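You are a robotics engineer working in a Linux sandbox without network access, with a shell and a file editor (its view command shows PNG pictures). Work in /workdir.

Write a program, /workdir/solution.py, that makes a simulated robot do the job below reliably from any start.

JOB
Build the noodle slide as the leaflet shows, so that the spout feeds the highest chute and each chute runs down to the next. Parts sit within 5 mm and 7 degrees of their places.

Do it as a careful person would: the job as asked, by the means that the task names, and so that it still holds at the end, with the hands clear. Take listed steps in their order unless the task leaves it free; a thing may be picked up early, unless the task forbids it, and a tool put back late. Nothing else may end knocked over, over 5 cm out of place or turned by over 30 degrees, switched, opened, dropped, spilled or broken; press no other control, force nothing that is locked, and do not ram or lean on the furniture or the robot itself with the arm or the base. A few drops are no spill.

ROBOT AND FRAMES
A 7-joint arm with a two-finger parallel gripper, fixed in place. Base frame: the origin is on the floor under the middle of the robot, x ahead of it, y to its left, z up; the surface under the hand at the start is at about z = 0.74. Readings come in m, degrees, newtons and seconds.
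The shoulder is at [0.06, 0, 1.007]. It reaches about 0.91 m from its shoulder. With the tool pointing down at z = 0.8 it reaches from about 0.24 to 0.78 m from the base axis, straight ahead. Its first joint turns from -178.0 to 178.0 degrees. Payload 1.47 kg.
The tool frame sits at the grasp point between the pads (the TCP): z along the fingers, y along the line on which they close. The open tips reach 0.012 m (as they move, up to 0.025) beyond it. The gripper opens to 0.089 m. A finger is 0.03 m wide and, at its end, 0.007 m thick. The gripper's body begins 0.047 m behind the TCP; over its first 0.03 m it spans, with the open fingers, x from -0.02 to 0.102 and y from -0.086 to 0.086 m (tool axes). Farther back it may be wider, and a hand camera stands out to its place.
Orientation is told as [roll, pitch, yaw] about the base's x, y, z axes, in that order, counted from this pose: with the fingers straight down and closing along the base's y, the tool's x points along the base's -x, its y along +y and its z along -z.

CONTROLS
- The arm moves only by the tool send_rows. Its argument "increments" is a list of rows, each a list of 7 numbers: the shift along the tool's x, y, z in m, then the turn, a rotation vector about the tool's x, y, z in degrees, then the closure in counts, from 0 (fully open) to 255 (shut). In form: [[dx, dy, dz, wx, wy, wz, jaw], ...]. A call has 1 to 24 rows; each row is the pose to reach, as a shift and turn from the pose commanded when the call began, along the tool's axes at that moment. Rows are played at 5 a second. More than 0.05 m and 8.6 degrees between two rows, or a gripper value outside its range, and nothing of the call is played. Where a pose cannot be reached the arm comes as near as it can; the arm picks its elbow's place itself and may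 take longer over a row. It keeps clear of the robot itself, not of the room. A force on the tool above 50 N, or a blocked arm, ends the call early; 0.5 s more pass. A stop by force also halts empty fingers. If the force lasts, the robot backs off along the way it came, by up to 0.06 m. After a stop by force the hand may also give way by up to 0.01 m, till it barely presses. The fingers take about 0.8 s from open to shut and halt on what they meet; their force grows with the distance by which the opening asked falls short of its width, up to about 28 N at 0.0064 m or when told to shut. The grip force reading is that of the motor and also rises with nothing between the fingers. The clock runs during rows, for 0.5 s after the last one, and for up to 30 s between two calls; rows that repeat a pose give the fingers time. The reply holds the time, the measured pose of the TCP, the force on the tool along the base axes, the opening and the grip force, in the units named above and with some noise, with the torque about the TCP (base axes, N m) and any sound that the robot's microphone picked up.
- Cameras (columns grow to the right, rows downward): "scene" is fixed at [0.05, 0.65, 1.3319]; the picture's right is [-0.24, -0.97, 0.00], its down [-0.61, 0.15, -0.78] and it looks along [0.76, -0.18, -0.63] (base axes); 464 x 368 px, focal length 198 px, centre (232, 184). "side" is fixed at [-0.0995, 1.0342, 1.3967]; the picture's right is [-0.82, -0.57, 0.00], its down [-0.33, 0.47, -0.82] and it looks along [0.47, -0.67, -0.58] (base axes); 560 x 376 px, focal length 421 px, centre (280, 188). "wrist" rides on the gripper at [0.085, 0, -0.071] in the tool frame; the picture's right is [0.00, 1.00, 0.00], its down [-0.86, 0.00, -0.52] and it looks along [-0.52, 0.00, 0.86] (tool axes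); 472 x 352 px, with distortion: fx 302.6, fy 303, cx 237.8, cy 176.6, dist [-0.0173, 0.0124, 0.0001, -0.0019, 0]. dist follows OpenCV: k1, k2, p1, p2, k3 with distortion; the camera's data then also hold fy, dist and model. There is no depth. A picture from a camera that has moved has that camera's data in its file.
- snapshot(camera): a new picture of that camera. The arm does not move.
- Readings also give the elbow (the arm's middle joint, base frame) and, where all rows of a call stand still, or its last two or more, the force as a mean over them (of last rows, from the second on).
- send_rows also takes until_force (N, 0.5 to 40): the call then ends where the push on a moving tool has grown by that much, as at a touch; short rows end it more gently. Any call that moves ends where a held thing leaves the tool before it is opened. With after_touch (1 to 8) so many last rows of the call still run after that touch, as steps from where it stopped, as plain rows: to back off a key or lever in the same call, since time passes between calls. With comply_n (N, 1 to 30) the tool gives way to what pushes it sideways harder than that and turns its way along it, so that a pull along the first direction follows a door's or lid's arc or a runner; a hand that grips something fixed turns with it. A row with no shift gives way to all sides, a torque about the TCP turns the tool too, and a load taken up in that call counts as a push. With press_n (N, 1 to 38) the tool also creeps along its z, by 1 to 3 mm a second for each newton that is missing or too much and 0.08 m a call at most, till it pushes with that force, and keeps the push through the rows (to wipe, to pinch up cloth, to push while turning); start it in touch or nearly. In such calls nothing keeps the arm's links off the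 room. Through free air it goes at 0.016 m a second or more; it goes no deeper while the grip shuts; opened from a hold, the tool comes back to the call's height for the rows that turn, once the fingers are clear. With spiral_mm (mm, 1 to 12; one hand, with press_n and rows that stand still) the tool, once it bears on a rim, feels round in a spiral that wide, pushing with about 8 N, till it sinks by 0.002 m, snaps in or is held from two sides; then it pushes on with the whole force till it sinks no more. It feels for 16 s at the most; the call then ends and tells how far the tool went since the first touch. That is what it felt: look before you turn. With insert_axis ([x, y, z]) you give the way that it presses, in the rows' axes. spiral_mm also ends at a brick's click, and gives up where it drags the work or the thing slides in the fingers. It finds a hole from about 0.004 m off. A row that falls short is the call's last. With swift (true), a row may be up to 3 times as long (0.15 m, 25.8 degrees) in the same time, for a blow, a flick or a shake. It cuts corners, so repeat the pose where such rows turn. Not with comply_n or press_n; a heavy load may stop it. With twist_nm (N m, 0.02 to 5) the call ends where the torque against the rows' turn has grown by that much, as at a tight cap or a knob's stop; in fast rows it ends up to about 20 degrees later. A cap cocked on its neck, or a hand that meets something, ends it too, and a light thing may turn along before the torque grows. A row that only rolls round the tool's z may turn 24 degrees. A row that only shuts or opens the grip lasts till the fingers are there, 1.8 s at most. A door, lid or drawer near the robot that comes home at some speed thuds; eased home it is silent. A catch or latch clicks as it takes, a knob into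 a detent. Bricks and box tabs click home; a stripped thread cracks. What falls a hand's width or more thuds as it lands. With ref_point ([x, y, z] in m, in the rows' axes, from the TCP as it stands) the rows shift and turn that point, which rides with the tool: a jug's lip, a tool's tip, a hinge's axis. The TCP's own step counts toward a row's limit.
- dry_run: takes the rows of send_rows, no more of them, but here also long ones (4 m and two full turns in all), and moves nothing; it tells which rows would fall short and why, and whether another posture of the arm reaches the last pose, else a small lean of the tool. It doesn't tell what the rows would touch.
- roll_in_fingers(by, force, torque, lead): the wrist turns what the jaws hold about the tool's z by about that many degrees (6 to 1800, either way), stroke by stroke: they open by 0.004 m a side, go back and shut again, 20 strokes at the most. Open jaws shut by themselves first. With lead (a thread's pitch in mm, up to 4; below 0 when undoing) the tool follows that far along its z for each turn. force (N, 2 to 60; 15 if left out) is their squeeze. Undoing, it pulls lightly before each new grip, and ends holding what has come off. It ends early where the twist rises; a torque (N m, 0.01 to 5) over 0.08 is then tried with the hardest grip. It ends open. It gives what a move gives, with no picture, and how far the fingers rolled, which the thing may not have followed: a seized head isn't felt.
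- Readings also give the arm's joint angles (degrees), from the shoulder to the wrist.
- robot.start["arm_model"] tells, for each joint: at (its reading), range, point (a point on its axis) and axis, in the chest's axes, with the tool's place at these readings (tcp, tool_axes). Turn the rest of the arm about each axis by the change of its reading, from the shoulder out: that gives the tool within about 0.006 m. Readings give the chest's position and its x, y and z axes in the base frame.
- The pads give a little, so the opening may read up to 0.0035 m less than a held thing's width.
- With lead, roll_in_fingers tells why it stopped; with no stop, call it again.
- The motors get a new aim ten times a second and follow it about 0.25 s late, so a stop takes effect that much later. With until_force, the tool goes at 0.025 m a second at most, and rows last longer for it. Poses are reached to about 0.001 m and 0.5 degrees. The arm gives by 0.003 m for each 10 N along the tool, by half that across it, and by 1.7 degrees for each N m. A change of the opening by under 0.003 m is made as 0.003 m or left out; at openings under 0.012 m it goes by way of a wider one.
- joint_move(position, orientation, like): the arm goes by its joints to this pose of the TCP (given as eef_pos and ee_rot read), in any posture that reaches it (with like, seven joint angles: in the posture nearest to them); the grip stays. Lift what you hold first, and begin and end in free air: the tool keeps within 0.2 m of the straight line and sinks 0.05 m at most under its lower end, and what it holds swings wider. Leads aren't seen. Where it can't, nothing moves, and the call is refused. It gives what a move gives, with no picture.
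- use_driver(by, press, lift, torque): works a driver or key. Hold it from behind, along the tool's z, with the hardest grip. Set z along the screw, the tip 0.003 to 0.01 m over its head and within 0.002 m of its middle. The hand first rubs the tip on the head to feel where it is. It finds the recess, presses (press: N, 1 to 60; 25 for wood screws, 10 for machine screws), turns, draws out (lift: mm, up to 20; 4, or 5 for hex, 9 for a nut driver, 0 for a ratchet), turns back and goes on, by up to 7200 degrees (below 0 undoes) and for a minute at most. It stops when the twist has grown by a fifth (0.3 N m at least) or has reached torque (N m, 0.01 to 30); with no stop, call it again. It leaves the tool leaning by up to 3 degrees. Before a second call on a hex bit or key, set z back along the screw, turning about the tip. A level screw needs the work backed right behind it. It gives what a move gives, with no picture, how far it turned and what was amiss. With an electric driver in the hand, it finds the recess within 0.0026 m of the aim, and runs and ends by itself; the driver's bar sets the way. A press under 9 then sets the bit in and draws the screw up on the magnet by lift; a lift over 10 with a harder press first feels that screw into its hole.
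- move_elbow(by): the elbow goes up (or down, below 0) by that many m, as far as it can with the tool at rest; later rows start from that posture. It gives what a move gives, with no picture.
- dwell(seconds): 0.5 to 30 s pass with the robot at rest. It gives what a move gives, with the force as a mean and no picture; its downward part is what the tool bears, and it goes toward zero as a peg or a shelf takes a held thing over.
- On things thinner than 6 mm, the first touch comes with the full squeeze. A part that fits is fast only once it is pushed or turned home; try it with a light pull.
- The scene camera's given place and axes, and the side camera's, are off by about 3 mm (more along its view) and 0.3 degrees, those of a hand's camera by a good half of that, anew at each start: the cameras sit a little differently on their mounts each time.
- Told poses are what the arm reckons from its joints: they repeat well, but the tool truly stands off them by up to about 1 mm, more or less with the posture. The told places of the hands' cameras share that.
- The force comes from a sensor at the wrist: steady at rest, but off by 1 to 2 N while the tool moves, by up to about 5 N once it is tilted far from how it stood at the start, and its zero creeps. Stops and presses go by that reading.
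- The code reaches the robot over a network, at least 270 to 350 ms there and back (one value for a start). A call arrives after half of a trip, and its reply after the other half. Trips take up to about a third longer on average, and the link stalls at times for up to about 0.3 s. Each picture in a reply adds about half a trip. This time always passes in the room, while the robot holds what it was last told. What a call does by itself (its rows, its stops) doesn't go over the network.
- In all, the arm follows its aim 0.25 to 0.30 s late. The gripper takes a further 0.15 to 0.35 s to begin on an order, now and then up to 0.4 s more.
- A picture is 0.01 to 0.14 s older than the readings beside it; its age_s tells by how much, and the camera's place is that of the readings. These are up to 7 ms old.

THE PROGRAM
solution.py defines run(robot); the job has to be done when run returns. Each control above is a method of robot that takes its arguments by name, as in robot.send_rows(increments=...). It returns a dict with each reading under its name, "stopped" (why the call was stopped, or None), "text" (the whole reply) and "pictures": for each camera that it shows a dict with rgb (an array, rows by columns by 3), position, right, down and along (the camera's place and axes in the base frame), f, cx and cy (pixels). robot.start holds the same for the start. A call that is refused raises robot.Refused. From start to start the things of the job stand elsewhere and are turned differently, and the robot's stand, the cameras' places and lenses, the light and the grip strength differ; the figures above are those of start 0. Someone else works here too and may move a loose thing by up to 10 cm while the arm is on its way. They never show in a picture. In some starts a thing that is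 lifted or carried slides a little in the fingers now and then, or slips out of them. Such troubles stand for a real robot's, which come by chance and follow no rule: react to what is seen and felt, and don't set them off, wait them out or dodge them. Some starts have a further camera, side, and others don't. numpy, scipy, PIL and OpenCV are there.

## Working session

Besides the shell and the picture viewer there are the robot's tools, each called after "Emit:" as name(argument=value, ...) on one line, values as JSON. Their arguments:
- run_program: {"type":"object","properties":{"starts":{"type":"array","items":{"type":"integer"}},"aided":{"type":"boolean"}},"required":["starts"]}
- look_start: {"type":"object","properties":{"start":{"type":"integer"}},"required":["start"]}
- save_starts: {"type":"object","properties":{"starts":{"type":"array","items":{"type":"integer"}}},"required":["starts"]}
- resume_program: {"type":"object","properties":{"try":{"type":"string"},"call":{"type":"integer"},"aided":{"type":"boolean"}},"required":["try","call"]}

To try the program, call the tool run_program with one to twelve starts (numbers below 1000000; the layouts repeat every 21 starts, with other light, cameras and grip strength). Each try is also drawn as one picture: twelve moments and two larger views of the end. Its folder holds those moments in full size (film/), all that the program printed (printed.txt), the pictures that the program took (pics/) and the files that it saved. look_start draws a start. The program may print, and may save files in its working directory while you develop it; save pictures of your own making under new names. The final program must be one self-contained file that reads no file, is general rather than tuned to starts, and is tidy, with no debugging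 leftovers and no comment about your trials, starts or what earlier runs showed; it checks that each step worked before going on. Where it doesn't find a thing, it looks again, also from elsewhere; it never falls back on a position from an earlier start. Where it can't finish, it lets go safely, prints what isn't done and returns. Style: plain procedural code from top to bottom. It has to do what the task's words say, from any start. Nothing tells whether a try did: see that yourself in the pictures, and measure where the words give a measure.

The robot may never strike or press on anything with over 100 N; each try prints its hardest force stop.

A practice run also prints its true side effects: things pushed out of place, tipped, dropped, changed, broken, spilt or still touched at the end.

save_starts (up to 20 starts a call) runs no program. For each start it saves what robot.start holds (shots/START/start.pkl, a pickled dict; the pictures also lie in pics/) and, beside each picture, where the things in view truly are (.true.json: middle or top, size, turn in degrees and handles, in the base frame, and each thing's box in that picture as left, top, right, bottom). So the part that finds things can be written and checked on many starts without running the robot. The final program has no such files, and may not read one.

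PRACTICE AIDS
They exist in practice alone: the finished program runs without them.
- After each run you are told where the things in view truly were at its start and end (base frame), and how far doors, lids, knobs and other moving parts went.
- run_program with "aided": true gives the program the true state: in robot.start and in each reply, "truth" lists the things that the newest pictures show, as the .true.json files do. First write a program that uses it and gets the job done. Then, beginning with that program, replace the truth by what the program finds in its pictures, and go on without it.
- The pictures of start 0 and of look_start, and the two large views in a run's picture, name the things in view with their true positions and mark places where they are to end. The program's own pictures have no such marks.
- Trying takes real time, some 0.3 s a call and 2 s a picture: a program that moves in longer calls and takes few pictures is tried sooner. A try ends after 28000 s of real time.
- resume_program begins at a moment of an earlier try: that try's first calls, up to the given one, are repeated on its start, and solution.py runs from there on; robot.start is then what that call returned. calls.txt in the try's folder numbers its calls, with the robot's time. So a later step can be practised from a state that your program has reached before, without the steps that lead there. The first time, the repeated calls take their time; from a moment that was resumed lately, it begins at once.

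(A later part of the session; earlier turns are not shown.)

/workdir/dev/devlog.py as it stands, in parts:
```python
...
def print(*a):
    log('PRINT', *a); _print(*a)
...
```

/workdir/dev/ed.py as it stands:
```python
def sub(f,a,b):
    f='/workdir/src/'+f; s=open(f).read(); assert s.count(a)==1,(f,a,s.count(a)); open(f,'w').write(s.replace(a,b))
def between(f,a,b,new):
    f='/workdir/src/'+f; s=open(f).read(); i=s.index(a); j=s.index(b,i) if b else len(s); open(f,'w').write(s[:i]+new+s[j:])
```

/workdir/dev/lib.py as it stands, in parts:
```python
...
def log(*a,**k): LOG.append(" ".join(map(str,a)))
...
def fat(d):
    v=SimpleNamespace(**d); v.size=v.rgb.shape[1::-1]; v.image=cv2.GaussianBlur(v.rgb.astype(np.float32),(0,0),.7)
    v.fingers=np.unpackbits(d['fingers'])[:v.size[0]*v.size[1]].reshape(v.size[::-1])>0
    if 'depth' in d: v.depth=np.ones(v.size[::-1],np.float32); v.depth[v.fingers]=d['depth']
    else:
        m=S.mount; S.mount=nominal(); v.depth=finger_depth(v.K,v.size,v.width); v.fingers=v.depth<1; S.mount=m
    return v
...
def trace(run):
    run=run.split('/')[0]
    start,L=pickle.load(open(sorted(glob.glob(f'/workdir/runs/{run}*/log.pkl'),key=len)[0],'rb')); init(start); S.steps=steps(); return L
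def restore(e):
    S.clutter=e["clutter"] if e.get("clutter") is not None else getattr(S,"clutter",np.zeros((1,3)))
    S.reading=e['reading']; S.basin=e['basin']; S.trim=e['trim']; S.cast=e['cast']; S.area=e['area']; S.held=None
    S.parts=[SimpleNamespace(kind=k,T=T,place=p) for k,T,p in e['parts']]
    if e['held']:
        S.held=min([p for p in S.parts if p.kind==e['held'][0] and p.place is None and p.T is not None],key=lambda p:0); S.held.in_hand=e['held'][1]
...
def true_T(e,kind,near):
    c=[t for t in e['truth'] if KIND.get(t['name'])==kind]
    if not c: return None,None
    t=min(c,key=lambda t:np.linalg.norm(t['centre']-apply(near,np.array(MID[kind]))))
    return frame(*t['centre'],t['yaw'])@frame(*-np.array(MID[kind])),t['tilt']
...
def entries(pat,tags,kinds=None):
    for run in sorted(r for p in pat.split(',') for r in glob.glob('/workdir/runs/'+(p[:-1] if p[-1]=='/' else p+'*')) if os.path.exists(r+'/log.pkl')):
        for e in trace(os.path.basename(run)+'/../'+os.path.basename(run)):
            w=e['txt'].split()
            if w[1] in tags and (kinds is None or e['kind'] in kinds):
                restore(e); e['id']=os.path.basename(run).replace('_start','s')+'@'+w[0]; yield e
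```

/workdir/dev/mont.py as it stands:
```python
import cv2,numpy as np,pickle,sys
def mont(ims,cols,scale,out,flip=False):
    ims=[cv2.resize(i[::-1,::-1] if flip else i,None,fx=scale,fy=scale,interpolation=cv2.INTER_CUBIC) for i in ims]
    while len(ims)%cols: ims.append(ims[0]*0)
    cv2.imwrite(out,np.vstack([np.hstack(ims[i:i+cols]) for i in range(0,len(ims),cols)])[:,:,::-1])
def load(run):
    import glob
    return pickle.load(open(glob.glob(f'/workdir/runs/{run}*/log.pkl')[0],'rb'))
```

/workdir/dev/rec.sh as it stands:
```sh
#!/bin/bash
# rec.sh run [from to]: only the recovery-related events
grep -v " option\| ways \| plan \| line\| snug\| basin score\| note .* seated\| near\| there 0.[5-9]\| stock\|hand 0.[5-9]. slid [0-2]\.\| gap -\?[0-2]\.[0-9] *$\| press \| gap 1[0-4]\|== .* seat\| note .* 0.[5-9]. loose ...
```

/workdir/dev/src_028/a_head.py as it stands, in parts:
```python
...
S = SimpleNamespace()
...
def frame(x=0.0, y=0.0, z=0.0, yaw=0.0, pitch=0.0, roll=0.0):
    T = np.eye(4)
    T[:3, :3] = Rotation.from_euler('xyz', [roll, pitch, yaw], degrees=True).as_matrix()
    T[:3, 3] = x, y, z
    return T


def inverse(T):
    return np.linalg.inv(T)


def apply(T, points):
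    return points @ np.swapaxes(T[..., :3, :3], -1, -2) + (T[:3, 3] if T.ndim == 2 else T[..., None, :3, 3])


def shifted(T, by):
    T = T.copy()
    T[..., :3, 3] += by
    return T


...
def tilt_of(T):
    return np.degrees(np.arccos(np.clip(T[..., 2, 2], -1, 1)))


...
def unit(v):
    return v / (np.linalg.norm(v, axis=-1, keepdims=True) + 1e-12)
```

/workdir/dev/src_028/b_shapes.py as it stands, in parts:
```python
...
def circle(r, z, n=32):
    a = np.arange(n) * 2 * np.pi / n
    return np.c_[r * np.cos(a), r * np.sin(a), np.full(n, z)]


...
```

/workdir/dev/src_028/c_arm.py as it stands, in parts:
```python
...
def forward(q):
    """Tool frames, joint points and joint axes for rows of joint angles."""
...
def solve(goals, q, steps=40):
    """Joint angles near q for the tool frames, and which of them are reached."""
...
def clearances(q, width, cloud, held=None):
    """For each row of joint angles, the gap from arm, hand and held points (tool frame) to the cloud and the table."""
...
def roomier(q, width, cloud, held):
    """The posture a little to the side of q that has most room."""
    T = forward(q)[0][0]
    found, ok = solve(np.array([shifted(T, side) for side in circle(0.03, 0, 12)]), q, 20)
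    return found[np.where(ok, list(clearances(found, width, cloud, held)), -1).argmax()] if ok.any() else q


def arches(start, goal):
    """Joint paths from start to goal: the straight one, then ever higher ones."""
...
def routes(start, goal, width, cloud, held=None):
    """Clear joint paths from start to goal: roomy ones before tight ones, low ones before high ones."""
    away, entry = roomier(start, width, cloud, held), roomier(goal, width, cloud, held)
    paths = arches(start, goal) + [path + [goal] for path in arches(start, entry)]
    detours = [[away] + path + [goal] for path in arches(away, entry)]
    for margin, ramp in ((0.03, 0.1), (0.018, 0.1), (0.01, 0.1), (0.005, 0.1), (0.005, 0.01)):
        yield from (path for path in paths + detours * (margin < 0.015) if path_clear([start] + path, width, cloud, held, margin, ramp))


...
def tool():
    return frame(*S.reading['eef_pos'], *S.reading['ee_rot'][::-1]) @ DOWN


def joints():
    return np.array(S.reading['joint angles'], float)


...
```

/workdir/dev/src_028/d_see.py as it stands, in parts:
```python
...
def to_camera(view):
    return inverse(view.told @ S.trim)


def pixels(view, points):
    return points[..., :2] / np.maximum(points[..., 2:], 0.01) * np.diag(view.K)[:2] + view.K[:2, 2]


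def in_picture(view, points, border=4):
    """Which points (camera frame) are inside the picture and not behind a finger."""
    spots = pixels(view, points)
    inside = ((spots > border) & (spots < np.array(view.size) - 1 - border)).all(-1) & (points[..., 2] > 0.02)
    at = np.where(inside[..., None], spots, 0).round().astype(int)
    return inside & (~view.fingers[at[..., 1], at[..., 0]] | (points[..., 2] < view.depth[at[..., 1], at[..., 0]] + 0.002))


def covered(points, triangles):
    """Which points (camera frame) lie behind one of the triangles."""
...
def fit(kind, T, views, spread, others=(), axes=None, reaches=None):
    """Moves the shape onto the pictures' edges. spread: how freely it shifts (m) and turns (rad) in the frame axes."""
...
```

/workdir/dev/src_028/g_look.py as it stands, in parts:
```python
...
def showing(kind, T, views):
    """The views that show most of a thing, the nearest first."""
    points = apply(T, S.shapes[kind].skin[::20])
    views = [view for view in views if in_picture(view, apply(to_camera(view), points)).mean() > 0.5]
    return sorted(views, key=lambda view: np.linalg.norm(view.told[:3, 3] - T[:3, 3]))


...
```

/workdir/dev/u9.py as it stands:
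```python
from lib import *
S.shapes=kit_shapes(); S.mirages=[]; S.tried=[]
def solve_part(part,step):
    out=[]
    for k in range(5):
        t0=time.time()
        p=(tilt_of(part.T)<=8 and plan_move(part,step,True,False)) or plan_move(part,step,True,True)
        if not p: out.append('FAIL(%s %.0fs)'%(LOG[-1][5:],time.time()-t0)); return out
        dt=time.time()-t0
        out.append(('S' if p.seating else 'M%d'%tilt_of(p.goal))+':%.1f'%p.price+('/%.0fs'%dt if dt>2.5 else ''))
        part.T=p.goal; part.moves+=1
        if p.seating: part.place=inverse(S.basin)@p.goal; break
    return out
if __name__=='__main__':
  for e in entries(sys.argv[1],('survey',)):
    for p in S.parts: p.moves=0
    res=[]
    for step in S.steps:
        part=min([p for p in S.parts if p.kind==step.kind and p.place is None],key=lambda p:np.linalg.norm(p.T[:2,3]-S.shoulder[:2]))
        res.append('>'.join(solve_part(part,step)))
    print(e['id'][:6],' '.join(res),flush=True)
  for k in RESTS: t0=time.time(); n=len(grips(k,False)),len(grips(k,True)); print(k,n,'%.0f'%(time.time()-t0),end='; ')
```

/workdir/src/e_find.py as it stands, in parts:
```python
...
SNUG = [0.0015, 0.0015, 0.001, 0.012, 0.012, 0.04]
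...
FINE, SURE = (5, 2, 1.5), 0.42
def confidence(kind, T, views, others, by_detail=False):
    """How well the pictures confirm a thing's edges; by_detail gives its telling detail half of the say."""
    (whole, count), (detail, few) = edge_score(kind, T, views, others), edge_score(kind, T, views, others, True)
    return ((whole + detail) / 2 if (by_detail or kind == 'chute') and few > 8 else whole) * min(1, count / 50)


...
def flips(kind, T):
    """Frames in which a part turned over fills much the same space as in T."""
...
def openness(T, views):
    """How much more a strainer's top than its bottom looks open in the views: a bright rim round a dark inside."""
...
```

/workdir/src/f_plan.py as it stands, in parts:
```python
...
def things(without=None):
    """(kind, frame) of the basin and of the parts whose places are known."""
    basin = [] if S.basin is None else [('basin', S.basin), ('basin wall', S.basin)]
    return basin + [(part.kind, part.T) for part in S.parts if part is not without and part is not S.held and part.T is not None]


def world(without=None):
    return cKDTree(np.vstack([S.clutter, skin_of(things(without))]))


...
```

```bash
cd /workdir; ls runs/031_start106 runs/031_start106/film | head -40; ls runs/*.png | tail -3; cat dev/x7.py; cat dev/lib.py; cat dev/devlog.py
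```

```text
runs/031_start106:
calls.txt
film
film.png
log.pkl
pics
printed.txt
solution.py
trace.txt

runs/031_start106/film:
00_0s.png
01_93s.png
02_202s.png
03_409s.png
04_814s.png
05_1115s.png
06_1540s.png
07_2125s.png
08_2898s.png
09_3400s.png
10_3982s.png
11_4578s.png
from lib import *
ims=[]
run,t=sys.argv[1],int(sys.argv[2]); kind=sys.argv[3]; near=np.array(eval(sys.argv[4]))
for e in entries(run,('survey','stock')):
    if int(e['txt'].split()[0])==t:
        part=min([p for p in S.parts if p.kind==kind and p.T is not None],key=lambda p:np.linalg.norm(p.T[:2,3]-near))
        print(rv(part.T),tilt_of(part.T))
        for v in showing(kind,part.T,[fat(v) for v in e['views']])[:6]:
            ims.append(overlay(v,[(kind,part.T)],1))
mont(ims,3,1,'../v/a.png')
import sys,glob,pickle,time,os
sys.path.insert(0,'/workdir/dev')
from mont import *
for f in sorted(glob.glob('/workdir/src/[a-z]_*.py')):
    exec(compile(open(f).read(),f,'exec'))
np.set_printoptions(suppress=True,precision=4,linewidth=200)
LOG=[]
def log(*a,**k): LOG.append(" ".join(map(str,a)))
KIND={'short post':'short post','medium post':'medium post','tall post':'tall post','bamboo chute':'chute','noodle strainer':'strainer','water pump':'pump','riser pipe':'riser','spout head':'spout','slide basin':'basin'}
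def init(start):
    S.reading=start; S.jaw=0; S.floor=TABLE
    S.arm={k:np.array(v,float) for k,v in start['arm_model'].items()}; S.chest=np.array(start['chest position']); S.shoulder=S.chest+S.arm['point'][1]
    S.mount=inverse(tool())@camera_frame(start['pictures']['wrist']); S.trim=np.eye(4)
    if not hasattr(S,'shapes'): S.shapes=kit_shapes()
def survey_data(s):
    L=pickle.load(open(glob.glob(f'/workdir/runs/01[123]_start{s}/log.pkl')[0],'rb'))
    init(L[0][1])
    views=[make_view(r['pictures']['wrist'],FULL_OPEN) for n,r in L[1:]]
    for v,(n,r) in zip(views,L[1:]): v.name=n
    truth=[]
    for n,r in L[::-1]:
        tr=r['truth']
        if any(t['name']=='slide basin' for t in tr): break
    for t in tr:
        k=KIND.get(t['name'])
        if k:
            m=t['centre']; T=frame(m[0],m[1],TABLE,yaw=t['yaw'])
            if k=='spout': T=T@frame(-0.018)
            truth.append((k,T))
    return L,views,truth
def render(view,things):
    lab=np.full(view.size[::-1],255,np.uint8); tris=[];cols=[]
    for k,T in things:
        for kk in ([k,'basin wall'] if k=='basin' else [k]):
            t=apply(to_camera(view)@T,S.shapes[kk].triangles); keep=(np.linalg.det(t)<0)&(t[...,2].min(1)>.03)
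            tris.append(t[keep]); cols.append(S.shapes[kk].colours[keep]+(100 if kk=='basin wall' else 0))
    tris=np.vstack(tris); cols=np.concatenate(cols)
    d=np.linalg.norm(tris.mean(1),axis=1)+(cols>=100)*10
    P=(pixels(view,tris)*16).round().astype(np.int32)
    for i in np.argsort(-d): cv2.fillConvexPoly(lab,P[i],int(cols[i]%100),cv2.LINE_8,4)
    return lab
def overlay(view,things,scale=2,colour=(255,0,0)):
    im=cv2.resize(view.rgb,None,fx=scale,fy=scale,interpolation=cv2.INTER_CUBIC)
    for k,T in things:
        sh=visible_edges(k,T,view); P=(pixels(view,apply(to_camera(view)@T,S.shapes[k].edge[sh]))+.5)*scale-.5
        for p in P: im[int(round(p[1])),int(round(p[0]))]=colour
    return im
def fat(d):
    v=SimpleNamespace(**d); v.size=v.rgb.shape[1::-1]; v.image=cv2.GaussianBlur(v.rgb.astype(np.float32),(0,0),.7)
    v.fingers=np.unpackbits(d['fingers'])[:v.size[0]*v.size[1]].reshape(v.size[::-1])>0
    if 'depth' in d: v.depth=np.ones(v.size[::-1],np.float32); v.depth[v.fingers]=d['depth']
    else:
        m=S.mount; S.mount=nominal(); v.depth=finger_depth(v.K,v.size,v.width); v.fingers=v.depth<1; S.mount=m
    return v
def nominal():
    m=S.mount.copy(); m[:3,3]=.085,0,-.0705; return m
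def rigid(e):
    v=fat(e['view'])
    if 'depth' not in e['view']: v.told=tool()@nominal()
    return v
def trace(run):
    run=run.split('/')[0]
    start,L=pickle.load(open(sorted(glob.glob(f'/workdir/runs/{run}*/log.pkl'),key=len)[0],'rb')); init(start); S.steps=steps(); return L
def restore(e):
    S.clutter=e["clutter"] if e.get("clutter") is not None else getattr(S,"clutter",np.zeros((1,3)))
    S.reading=e['reading']; S.basin=e['basin']; S.trim=e['trim']; S.cast=e['cast']; S.area=e['area']; S.held=None
    S.parts=[SimpleNamespace(kind=k,T=T,place=p) for k,T,p in e['parts']]
    if e['held']:
        S.held=min([p for p in S.parts if p.kind==e['held'][0] and p.place is None and p.T is not None],key=lambda p:0); S.held.in_hand=e['held'][1]
def rv(T): return np.r_[T[:3,3]*1e3,Rotation.from_matrix(T[:3,:3]).as_rotvec(degrees=True)].round(1)
MID={'short post': (0, 0, .032), 'medium post': (0, 0, .0535), 'tall post': (0, 0, .075), 'riser': (0, 0, .083), 'pump': (0, 0, .027), 'strainer': (0, 0, .024), 'spout': (.018, 0, .016), 'chute': (0, 0, .026)}
def true_T(e,kind,near):
    c=[t for t in e['truth'] if KIND.get(t['name'])==kind]
    if not c: return None,None
    t=min(c,key=lambda t:np.linalg.norm(t['centre']-apply(near,np.array(MID[kind]))))
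    return frame(*t['centre'],t['yaw'])@frame(*-np.array(MID[kind])),t['tilt']
def errs(kind,T,G):
    per=360 if kind in('chute','spout') else 90
    return ((apply(T,np.array(MID[kind]))-apply(G,np.array(MID[kind])))*1e3).round(1), 0 if kind=='strainer' else round((yaw_of(T)-yaw_of(G)+per/2)%per-per/2)
def entries(pat,tags,kinds=None):
    for run in sorted(r for p in pat.split(',') for r in glob.glob('/workdir/runs/'+(p[:-1] if p[-1]=='/' else p+'*')) if os.path.exists(r+'/log.pkl')):
        for e in trace(os.path.basename(run)+'/../'+os.path.basename(run)):
            w=e['txt'].split()
            if w[1] in tags and (kinds is None or e['kind'] in kinds):
                restore(e); e['id']=os.path.basename(run).replace('_start','s')+'@'+w[0]; yield e


# ---- dev logging
import pickle, time as _time
LOGS = []
_KIND = {'chute': 'bamboo chute', 'strainer': 'noodle strainer', 'pump': 'water pump', 'riser': 'riser pipe', 'spout': 'spout head'}
_MID = {'short post': (0, 0, .032), 'medium post': (0, 0, .0535), 'tall post': (0, 0, .075), 'riser': (0, 0, .083), 'pump': (0, 0, .027), 'strainer': (0, 0, .024), 'spout': (.018, 0, .016), 'chute': (0, 0, .026)}
def _slim(v): return dict(rgb=v.rgb, told=v.told, K=v.K, depth=v.depth.astype(np.float16)[v.fingers], fingers=np.packbits(v.fingers))
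def log(*a, quiet=False, part=None, T=None, view=None, views=None, **more):
    txt = ' '.join(str(x) for x in a)[:150]
    truth = getattr(S, 'truth', None)
    if part is not None and T is not None and truth:
        m = apply(T, np.array(_MID[part.kind])); c = [t for t in truth if t['name'] == _KIND.get(part.kind, part.kind)]
        if c:
            t = min(c, key=lambda t: np.linalg.norm(t['centre'] - m)); per = 360 if part.kind in ('chute', 'spout') else 90
            txt += ' err %s yaw %.0f tilt %.0f/%d' % (((m - t['centre']) * 1e3).round().astype(int).tolist(), (yaw_of(T) - t['yaw'] + per / 2) % per - per / 2, tilt_of(T), t['tilt'])
    txt = '%4.0f ' % S.reading['time'] + txt
    LOGS.append(dict(txt=txt, quiet=quiet, kind=part and part.kind, T=T, view=view and _slim(view), views=views and [_slim(v) for v in views], more=more, truth=truth,
                     reading={k: v for k, v in S.reading.items() if k not in ('pictures', 'text', 'truth', 'arm_model')}, basin=S.basin, trim=S.trim, cast=getattr(S, 'cast', None),
                     area=getattr(S, 'area', None), clutter=S.clutter if views else None, held=S.held and (S.held.kind, S.held.in_hand), parts=[(p.kind, p.T, p.place) for p in S.parts]))
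    open('trace.txt', 'a').write(txt + '\n')
class _Robot:
    def __init__(s, r): s.r = r; s.start = r.start; s.Refused = r.Refused
    def __getattr__(s, name):
        def f(**k):
            out = getattr(s.r, name)(**k)
            if out.get('truth'): S.truth = out['truth']
            if out.get('stopped') and 'until_force' not in k: open('trace.txt', 'a').write('STOP %s %s\n' % (name, out['stopped']))
            return out
        return f
_run = run
_print = print
def print(*a):
    log('PRINT', *a); _print(*a)
def run(robot):
    t0 = _time.process_time()
    try: _run(_Robot(robot))
    finally:
        pickle.dump((robot.start, LOGS), open('log.pkl', 'wb')); _print('cpu %.0f' % (_time.process_time() - t0))ls: cannot access 'runs/*.png': No such file or directory
```

View /workdir/runs/031_start106/film/06_1540s.png

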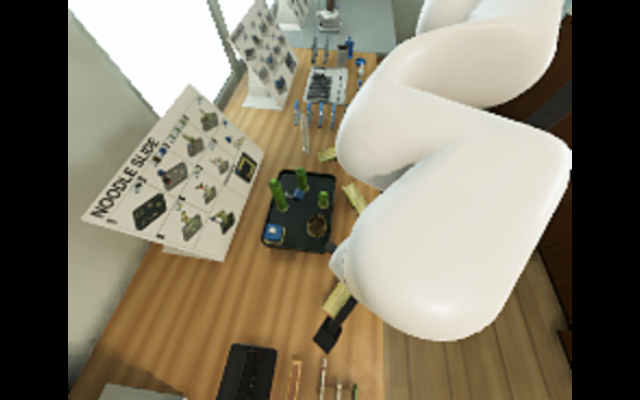

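```bash
cd /workdir/dev; OMP_NUM_THREADS=1 PYTHONPATH=.:$PYTHONPATH python x7.py 031_start106/ 1952 spout '(0.533,0.332)'
```

```text
[513.4 319.4 764.3 -92.7  17.4   4.7] 94.32050033952682
```

View /workdir/v/a.png

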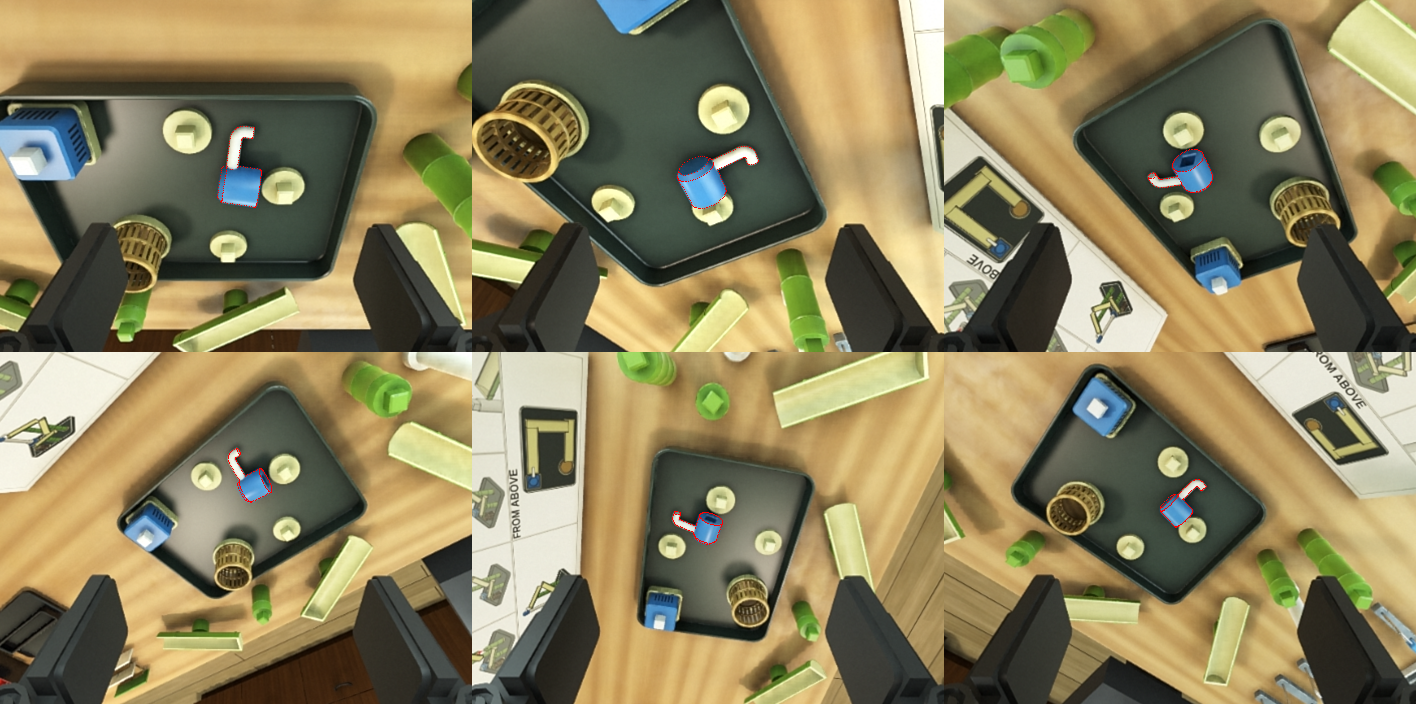

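```bash
cd /workdir/dev; OMP_NUM_THREADS=1 PYTHONPATH=.:$PYTHONPATH python x7.py 031_start97/ 1394 strainer '(0.4,0.5)'; cat x2.py; cat ed.py
```

```text
[426.6 432.4 774.2 -36.1  88.1  51.9] 90.83120756025758
from u9 import *
for e in entries(sys.argv[1],('survey',)):
    for p in S.parts: p.moves=0
    if 'views' in e and e['views']: S.clutter=map_clutter([fat(v) for v in e['views'][:-4]],things()[1:])
    res=[]
    for step in S.steps:
        part=min([p for p in S.parts if p.kind==step.kind and p.place is None],key=lambda p:np.linalg.norm(p.T[:2,3]-S.shoulder[:2]))
        res.append('>'.join(solve_part(part,step)))
    print(e['id'][:6],' '.join(res),flush=True)
def sub(f,a,b):
    f='/workdir/src/'+f; s=open(f).read(); assert s.count(a)==1,(f,a,s.count(a)); open(f,'w').write(s.replace(a,b))
def between(f,a,b,new):
    f='/workdir/src/'+f; s=open(f).read(); i=s.index(a); j=s.index(b,i) if b else len(s); open(f,'w').write(s[:i]+new+s[j:])
```

View /workdir/v/a.png

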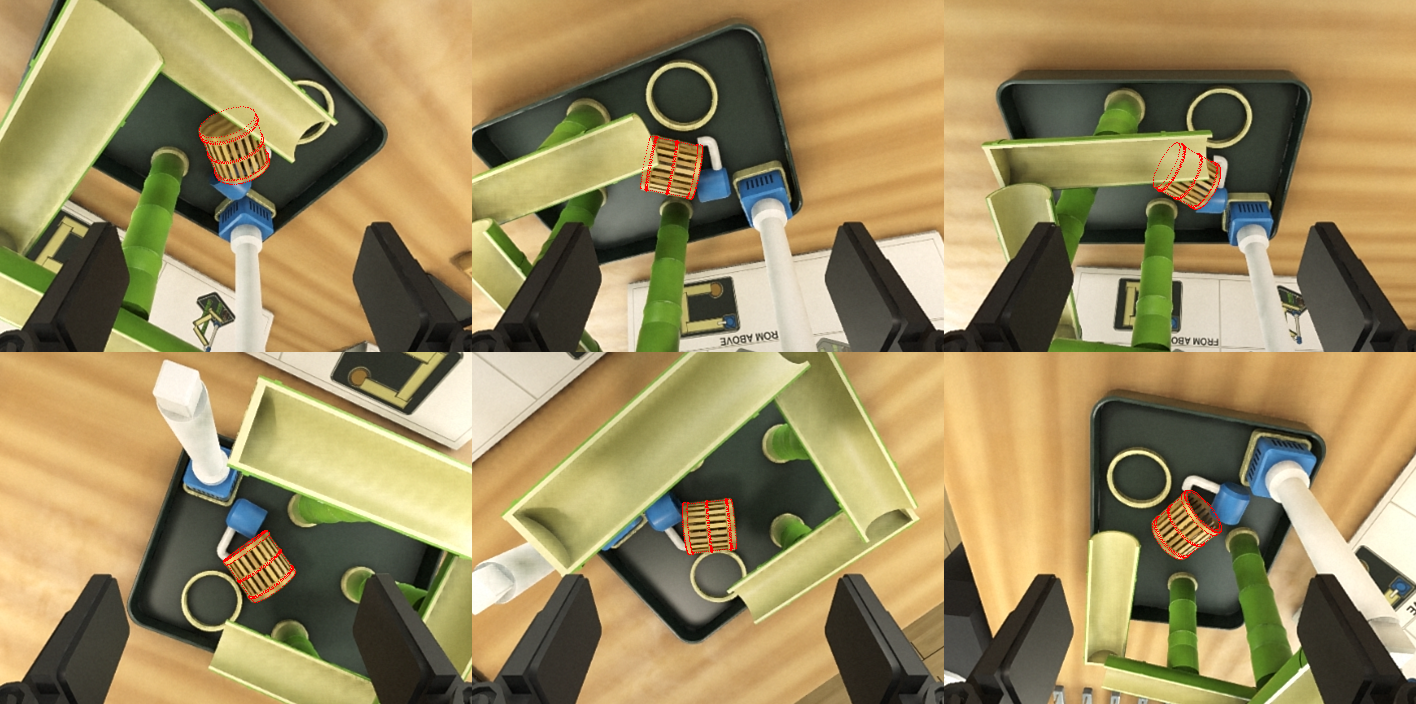

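```bash
cd /workdir/dev; cat u9.py; cp -r ../src src_030; cat > z1.py <<'E'
from lib import *
import time
for e in entries('031_start97/',('no',)):
    pass
L=trace('031_start97')
last=None;seen=set()
for e in L:
    if e.get('clutter') is not None: S.clutter=e['clutter']
    w=e['txt'].split()
    if w[1]=='no' and w[2]=='route' and e['held'] and w[0] not in seen:
        seen.add(w[0])
        cl=S.clutter; restore(e); S.clutter=cl
        q=np.array(e['txt'].split('[')[1].split(']')[0].split(),float)
        held=apply(e['held'][1],S.shapes[e['held'][0]].skin[::3])
        t=time.time(); p=next(routes(joints(),q,S.reading['grip_width'],world(),held),None)
        print(w[0],S.held.kind,None if p is None else len(p),'gap %.4f'%next(clearances(joints()[None],S.reading['grip_width'],world(),held)),'%.1fs'%(time.time()-t))
E
OMP_NUM_THREADS=1 PYTHONPATH=.:$PYTHONPATH python z1.py
python - <<'E'
import sys; sys.path.insert(0,'/workdir/dev')
from ed import *
sub('c_arm.py',"""    away, entry = roomier(start, width, cloud, held), roomier(goal, width, cloud, held)
    paths = arches(start, goal) + [path + [goal] for path in arches(start, entry)]
    detours = [[away] + path + [goal] for path in arches(away, entry)]
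""","""    aside, entry = roomier(start, width, cloud, held), roomier(goal, width, cloud, held)
    back, ok = solve(forward(start)[0] @ np.array([frame(z=-0.05), frame(z=-0.1)]), start, 20)
    paths = arches(start, goal) + [path + [goal] for path in arches(start, entry)]
    detours = [[away] + path + [goal] for away in (aside, *back[ok]) for path in arches(away, entry)]
""")
E
OMP_NUM_THREADS=1 PYTHONPATH=.:$PYTHONPATH python z1.py
```

```text
from lib import *
S.shapes=kit_shapes(); S.mirages=[]; S.tried=[]
def solve_part(part,step):
    out=[]
    for k in range(5):
        t0=time.time()
        p=(tilt_of(part.T)<=8 and plan_move(part,step,True,False)) or plan_move(part,step,True,True)
        if not p: out.append('FAIL(%s %.0fs)'%(LOG[-1][5:],time.time()-t0)); return out
        dt=time.time()-t0
        out.append(('S' if p.seating else 'M%d'%tilt_of(p.goal))+':%.1f'%p.price+('/%.0fs'%dt if dt>2.5 else ''))
        part.T=p.goal; part.moves+=1
        if p.seating: part.place=inverse(S.basin)@p.goal; break
    return out
if __name__=='__main__':
  for e in entries(sys.argv[1],('survey',)):
    for p in S.parts: p.moves=0
    res=[]
    for step in S.steps:
        part=min([p for p in S.parts if p.kind==step.kind and p.place is None],key=lambda p:np.linalg.norm(p.T[:2,3]-S.shoulder[:2]))
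        res.append('>'.join(solve_part(part,step)))
    print(e['id'][:6],' '.join(res),flush=True)
  for k in RESTS: t0=time.time(); n=len(grips(k,False)),len(grips(k,True)); print(k,n,'%.0f'%(time.time()-t0),end='; ')
1452 strainer None gap 0.0046 12.6s
1633 strainer None gap 0.0028 18.3s
1816 strainer None gap 0.0028 20.5s
1995 strainer None gap 0.0055 14.5s
2176 strainer None gap 0.0054 17.2s
1452 strainer None gap 0.0046 20.2s
1633 strainer None gap 0.0028 22.6s
1816 strainer 5 gap 0.0028 22.9s
1995 strainer None gap 0.0055 19.6s
2176 strainer None gap 0.0054 20.2s
```

```bash
cd /workdir/dev; cat > z2.py <<'E'
from lib import *
import time
L=trace('031_start97')
last=None;seen=set()
for e in L:
    if e.get('clutter') is not None: S.clutter=e['clutter']
    w=e['txt'].split()
    if w[1]=='no' and w[2]=='route' and e['held'] and w[0] not in seen:
        seen.add(w[0])
        cl=S.clutter; restore(e); S.clutter=cl
        held=apply(e['held'][1],S.shapes[e['held'][0]].skin[::3]); T=tool(); W=S.reading['grip_width']; cloud=world()
        def prof(d,h):
            q,ok=solve(np.array([shifted(T,d*s) for s in np.arange(0,.13,.015)]),joints(),20)
            return (np.array(list(clearances(q,W,cloud,h)))*1e3).round().astype(int)
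        print(w[0],'tool z',T[:3,2].round(2),'back',prof(-T[:3,2],held),prof(-T[:3,2],None),'up',prof(np.array([0,0,1.]),held))
        k=np.arange(100)+.5; ways=np.c_[np.sqrt(1-(k/100)**2)[:,None]*np.c_[np.cos(2.4*k),np.sin(2.4*k)],k/100]
        P=np.array([prof(d,held) for d in ways]); b=np.argsort(-(P[:,1:].min(1)+P[:,-1]*.01))[:2]; print('   best',ways[b].round(2).tolist(),P[b].tolist())
E
OMP_NUM_THREADS=1 PYTHONPATH=.:$PYTHONPATH python z2.py; ./rec.sh 031_start97 2176 | sed 's/no route[^|]*|//g; s/[0-9]* no way to put down the strainer|//g' | cut -c1-3000
```

```text
1452 tool z [ 0.31 -0.23 -0.92] back [ 5 12  3 -1 -1  0 11 24 40] [14 14 14 14 14 15 25 37 40] up [ 5  9  4 -1 -4  3  5  8  5]
   best [[-0.21, 0.84, 0.5], [-0.42, 0.83, 0.38]] [[5, 7, 9, 11, 19, 18, 21, 29, 39], [5, 8, 6, 6, 12, 19, 26, 34, 40]]
1633 tool z [ 0.34 -0.29 -0.9 ] back [ 3  9  2 -2  0  1 10 23 37] [16 19 19 19 19 22 29 39 40] up [ 3  8  8  3 -2  5  7  9  6]
   best [[-0.26, 0.65, 0.72], [-0.09, 0.53, 0.84]] [[3, 5, 6, 6, 11, 16, 21, 30, 40], [3, 5, 9, 8, 7, 5, 10, 21, 23]]
1816 tool z [ 0.17 -0.46 -0.87] back [ 3  9  8  2  5  9 -1 -1 -2] [10 11  9  9  9  9 20  0 -2] up [ 3  7  2  0 -2  1  8 14 13]
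   best [[-0.12, -0.12, 0.98], [-0.08, -0.35, 0.94]] [[3, 9, 6, 3, 3, 5, 18, 24, 27], [3, 8, 5, 3, 1, 2, 14, 18, 18]]
1995 tool z [ 0.35 -0.26 -0.9 ] back [ 5 11  5 -1 -1  0  9 23 37] [17 18 18 18 18 22 30 40 40] up [ 5 11  7  2 -2  6  6  7  4]
   best [[-0.26, 0.65, 0.72], [-0.21, 0.84, 0.5]] [[5, 7, 9, 6, 11, 16, 22, 31, 40], [5, 4, 13, 13, 20, 20, 25, 33, 40]]
2176 tool z [ 0.16 -0.46 -0.87] back [   5    8    7    3    5    7   -1   -3 -193] [   8    8    7    7    7    7    9   -3 -193] up [ 5  6  1 -1 -3  1  6 13 12]
   best [[-0.12, -0.12, 0.98], [-0.78, 0.62, 0.12]] [[5, 7, 4, 3, 2, 4, 12, 14, 17], [5, 5, 4, 1, 1, 4, 8, 6, 8]]
2176 2176 2176 2176 2176 2176 2176 2176 2176 2176 2242 note spout 0.70 [1,-1,1] y1 t95/95|2242 note strainer 0.64 [1,-1,0] y-0 t90/91|2276 note strainer 0.64 [1,-1,0] y-1 t90/91|2302 note spout 0.77 [1,-1,1] y1 t95/95|2302 == strainer move 74.0 grip 4.5|2346 note strainer 0.59 [1,2,2] y0 t90/91|2359 held 0.50 w 50.3/51.8 [2,1,0] y0 t90/91|2381 hand 0.52 slid 6.1 [1,-2,-1] y-11 t83/92|2397 note strainer 0.48 [0,-1,0] y1 t90/90|2397 put [0,-1,0] y1 t90/90|2397 == strainer move 35.6 grip 2.9|2435 note strainer 0.54 [0,-1,1] y-0 t90/90|2448 held 0.56 w 52.3/52.4 [0,-1,0] y1 t90/90|2469 note strainer 0.55 [1,-2,0] y32 t0/180|2469 put [1,-2,0] y32 t0/180|2488 note strainer 0.54 [0,-1,-2] y34 t0/180|2497 there 0.47 [-1,-1,-1] y35 t0/180|2501 held 0.48 w 52.3/52.4 moved [-1,-1,-1] y35 t4/180|2513 hand 0.48 slid 0.8 [0,-2,-2] y36 t0/176|2520 gap 4.2 |2536 put [0,0,0] y35 t0/180|2536 == riser move 15.0 grip 0.2|2617 == tall post move 8.5 grip 0.0|2679 == medium post move 8.4 grip 0.2|2736 == short post move 17.2 grip 0.0|2791 == tall post move 8.1 grip 0.1|2848 == spout move 33.6 grip 3.9|2860 note spout 0.81 [1,-2,1] y0 t95/95|2872 held 0.74 w 31.2/31.9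 [0,-2,0] y0 t95/95|2892 note spout 0.77 [2,-1,-1] y-0 t95/95|2892 put [2,-1,1] y-0 t95/95|3077 put [0,-3,0] y-0|3128 == spout move 26.9 grip 3.9|3144 note spout 0.78 [2,-1,0] y-1 t95/95|3156 held 0.69 w 29.3/31.9 [2,0,1] y0 t95/95|3265 the noodle slide is built|3265 end
```

```bash
cd /workdir/dev; cat > z3.py <<'E'
from lib import *
ims=[];good=[];bad=[]
for e in entries(sys.argv[1],('near','put','there'),('strainer',)):
    if e['T'] is None: continue
    v=fat(e['view']); G,tilt=true_T(e,'strainer',e['T'])
    if G is None: continue
    T=e['T']; o=openness(T,[v]); F=flips('strainer',T)[0]
    others=[t for t in things() if t[0]!='strainer']
    c=confidence('strainer',T,[v],others),confidence('strainer',fit('strainer',F,[v],SNUG,others,reaches=FINE),[v],others)
    if tilt_of(T)<8 and tilt<8: good.append((round(o,2),round(c[0]-c[1],2)))
    else:
        print(e['id'],e['txt'].split()[1],'t%.0f/%d open %.2f conf %.2f %.2f'%(tilt_of(T),tilt,o,*c))
        if '97' in e['id'] and int(e['txt'].split()[0])>2340: ims.append(v.rgb)
g=np.array(good); print(len(g),np.percentile(g,[0,2,10,50,100],axis=0).T)
mont(ims[:9],3,1,'../v/a.png')
E
OMP_NUM_THREADS=1 PYTHONPATH=.:$PYTHONPATH python z3.py 031,030,029
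```

```text
031s97@1436 near t91/90 open 0.08 conf 0.63 0.58
031s97@1440 there t91/90 open 0.10 conf 0.60 0.56
031s97@1445 there t90/90 open 0.13 conf 0.57 0.50
031s97@1617 near t91/91 open 0.09 conf 0.62 0.57
031s97@1621 there t91/91 open 0.10 conf 0.61 0.55
031s97@1626 there t90/91 open 0.13 conf 0.60 0.50
031s97@1800 near t91/91 open 0.00 conf 0.53 0.55
031s97@1804 there t91/91 open 0.00 conf 0.52 0.49
031s97@1809 there t91/91 open 0.00 conf 0.50 0.45
031s97@1980 near t90/90 open 0.09 conf 0.62 0.58
031s97@1984 there t91/90 open 0.10 conf 0.60 0.55
031s97@1988 there t91/90 open 0.13 conf 0.54 0.49
031s97@2161 near t92/91 open 0.12 conf 0.60 0.56
031s97@2165 there t92/91 open 0.13 conf 0.59 0.54
031s97@2170 there t92/91 open 0.16 conf 0.54 0.53
031s97@2346 near t90/91 open -0.09 conf 0.59 0.61
031s97@2350 there t91/91 open -0.10 conf 0.56 0.58
031s97@2354 there t91/91 open -0.11 conf 0.51 0.52
031s97@2397 put t90/90 open -0.09 conf 0.44 0.56
031s97@2435 near t90/90 open 0.00 conf 0.54 0.56
031s97@2439 there t90/90 open 0.00 conf 0.52 0.54
031s97@2444 there t90/90 open 0.00 conf 0.55 0.55
031s97@2469 put t0/180 open 0.00 conf 0.50 0.58
031s97@2488 near t0/180 open -0.15 conf 0.45 0.61
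031s97@2492 there t1/180 open -0.14 conf 0.53 0.60
031s97@2497 there t0/180 open -0.11 conf 0.47 0.52
031s97@2536 put t0/180 open -0.15 conf 0.53 0.59
133 [[-0.16    0.1056  0.12    0.16    0.17  ]
 [-0.2    -0.1772 -0.118   0.07    0.16  ]]
```

View /workdir/v/a.png

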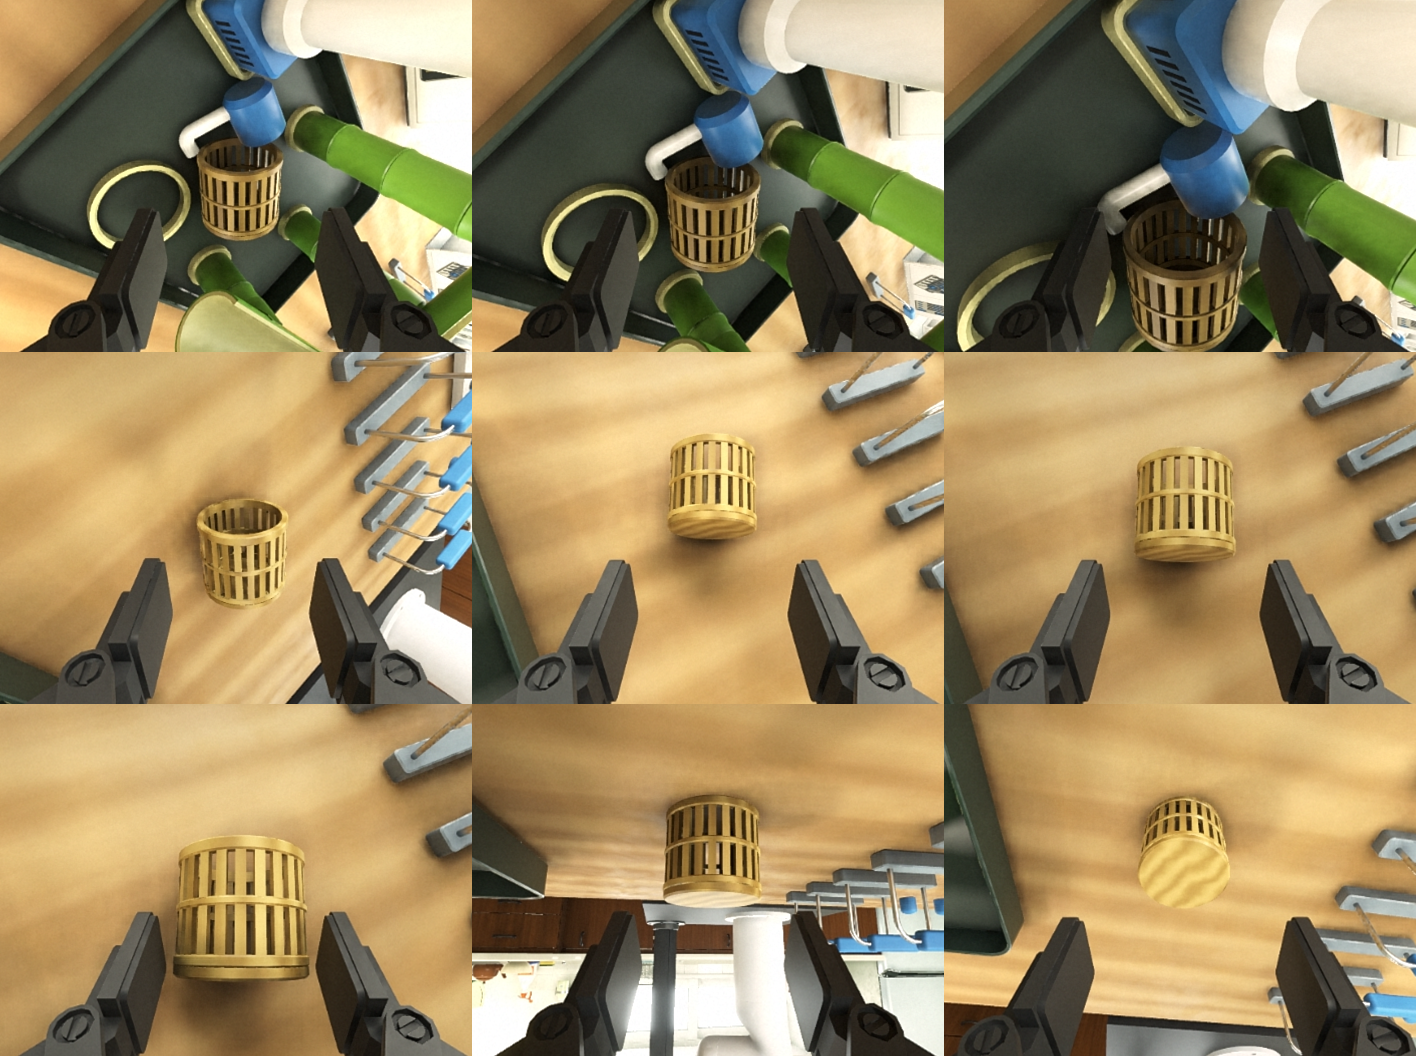

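```bash
cd /workdir/dev; python - <<'E'
import sys; sys.path.insert(0,'/workdir/dev')
from ed import *
between('e_find.py','def openness','def rested','''def openness(T, views, others):
    """How much more a strainer's top than its bottom looks open in the views: a bright rim round a dark inside."""
    marks = []
    for view in views:
        camera = to_camera(view)
        for z, sign in ((0.048, 1), (0, -1)):
            facing = sign * unit(inverse(camera @ T)[:3, 3] - [0, 0, z])[2]
            rings = apply(camera @ T, np.array([circle(r, z) for r in (0.024, 0.018)]))
            shown = in_picture(view, rings).all(0)
            for kind, at in others if facing > 0.3 else ():
                shown &= ~covered(rings[0], apply(camera @ at, S.shapes[kind].triangles))
            if facing > 0.3 and shown.mean() > 0.7:
                rim, inside = np.median(view.image[tuple(pixels(view, rings[:, shown]).round().astype(int).T[::-1])][..., 1], 0)
                marks.append(sign * facing * np.clip(np.log((rim + 5) / (inside + 5)) - 0.2, -0.2, 0.2))
    return sum(marks) / max(1, len(marks))


''')
E
cat > z4.py <<'E'
from lib import *
good=[]
for e in entries(sys.argv[1],('near','put','stock','survey')):
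    if e['views'] is None and e['kind']!='strainer': continue
    p=[p for p in S.parts if p.kind=='strainer' and p.T is not None]
    if not p or not e['truth']: continue
    T=p[0].T; G,tilt=true_T(e,'strainer',T)
    if G is None: continue
    vs=showing('strainer',T,[fat(v) for v in e['views'] or [e['view']]])[:5]
    o=openness(T,vs,things(p[0]))
    if tilt_of(T)<8 and tilt<8 and o>0.08: good.append(o)
    else: print(e['id'],e['txt'].split()[1],'t%.0f/%d %.2f'%(tilt_of(T),tilt,o),end='| ')
print(len(good),np.percentile(good,[0,2,10,50,100]))
E
OMP_NUM_THREADS=1 PYTHONPATH=.:$PYTHONPATH python z4.py 031,030 & OMP_NUM_THREADS=1 PYTHONPATH=.:$PYTHONPATH python z4.py 029,028,027,026 > /tmp/o2; wait; cat /tmp/o2
```

```text
031s97@1248 stock t90/90 0.07| 031s97@1394 stock t91/90 0.00| 031s97@1436 near t91/90 0.09| 031s97@1578 stock t91/91 0.00| 031s97@1617 near t91/91 0.09| 031s97@1757 stock t91/91 0.00| 031s97@1800 near t91/91 0.00| 031s97@1937 stock t91/90 0.00| 031s97@1980 near t90/90 0.09| 031s97@2122 stock t91/91 0.00| 031s97@2161 near t92/91 0.12| 031s97@2302 stock t90/91 0.04| 031s97@2346 near t90/91 -0.09| 031s97@2397 put t90/90 -0.09| 031s97@2435 near t90/90 0.00| 031s97@2469 put t0/180 0.00| 031s97@2488 near t0/180 -0.15| 031s97@2536 put t0/180 -0.15| 031s97@3265 stock t0/180 -0.18| 142 [0.1244 0.1402 0.1568 0.169  0.1891]Traceback (most recent call last):
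  File "/workdir/dev/z4.py", line 9, in <module>
    vs=showing('strainer',T,[fat(v) for v in e['views'] or [e['view']]])[:5]
                             ~~~^^^
  File "/workdir/dev/lib.py", line 49, in fat
    v=SimpleNamespace(**d); v.size=v.rgb.shape[1::-1]; v.image=cv2.GaussianBlur(v.rgb.astype(np.float32),(0,0),.7)
TypeError: types.SimpleNamespace() argument after ** must be a mapping, not NoneType
```

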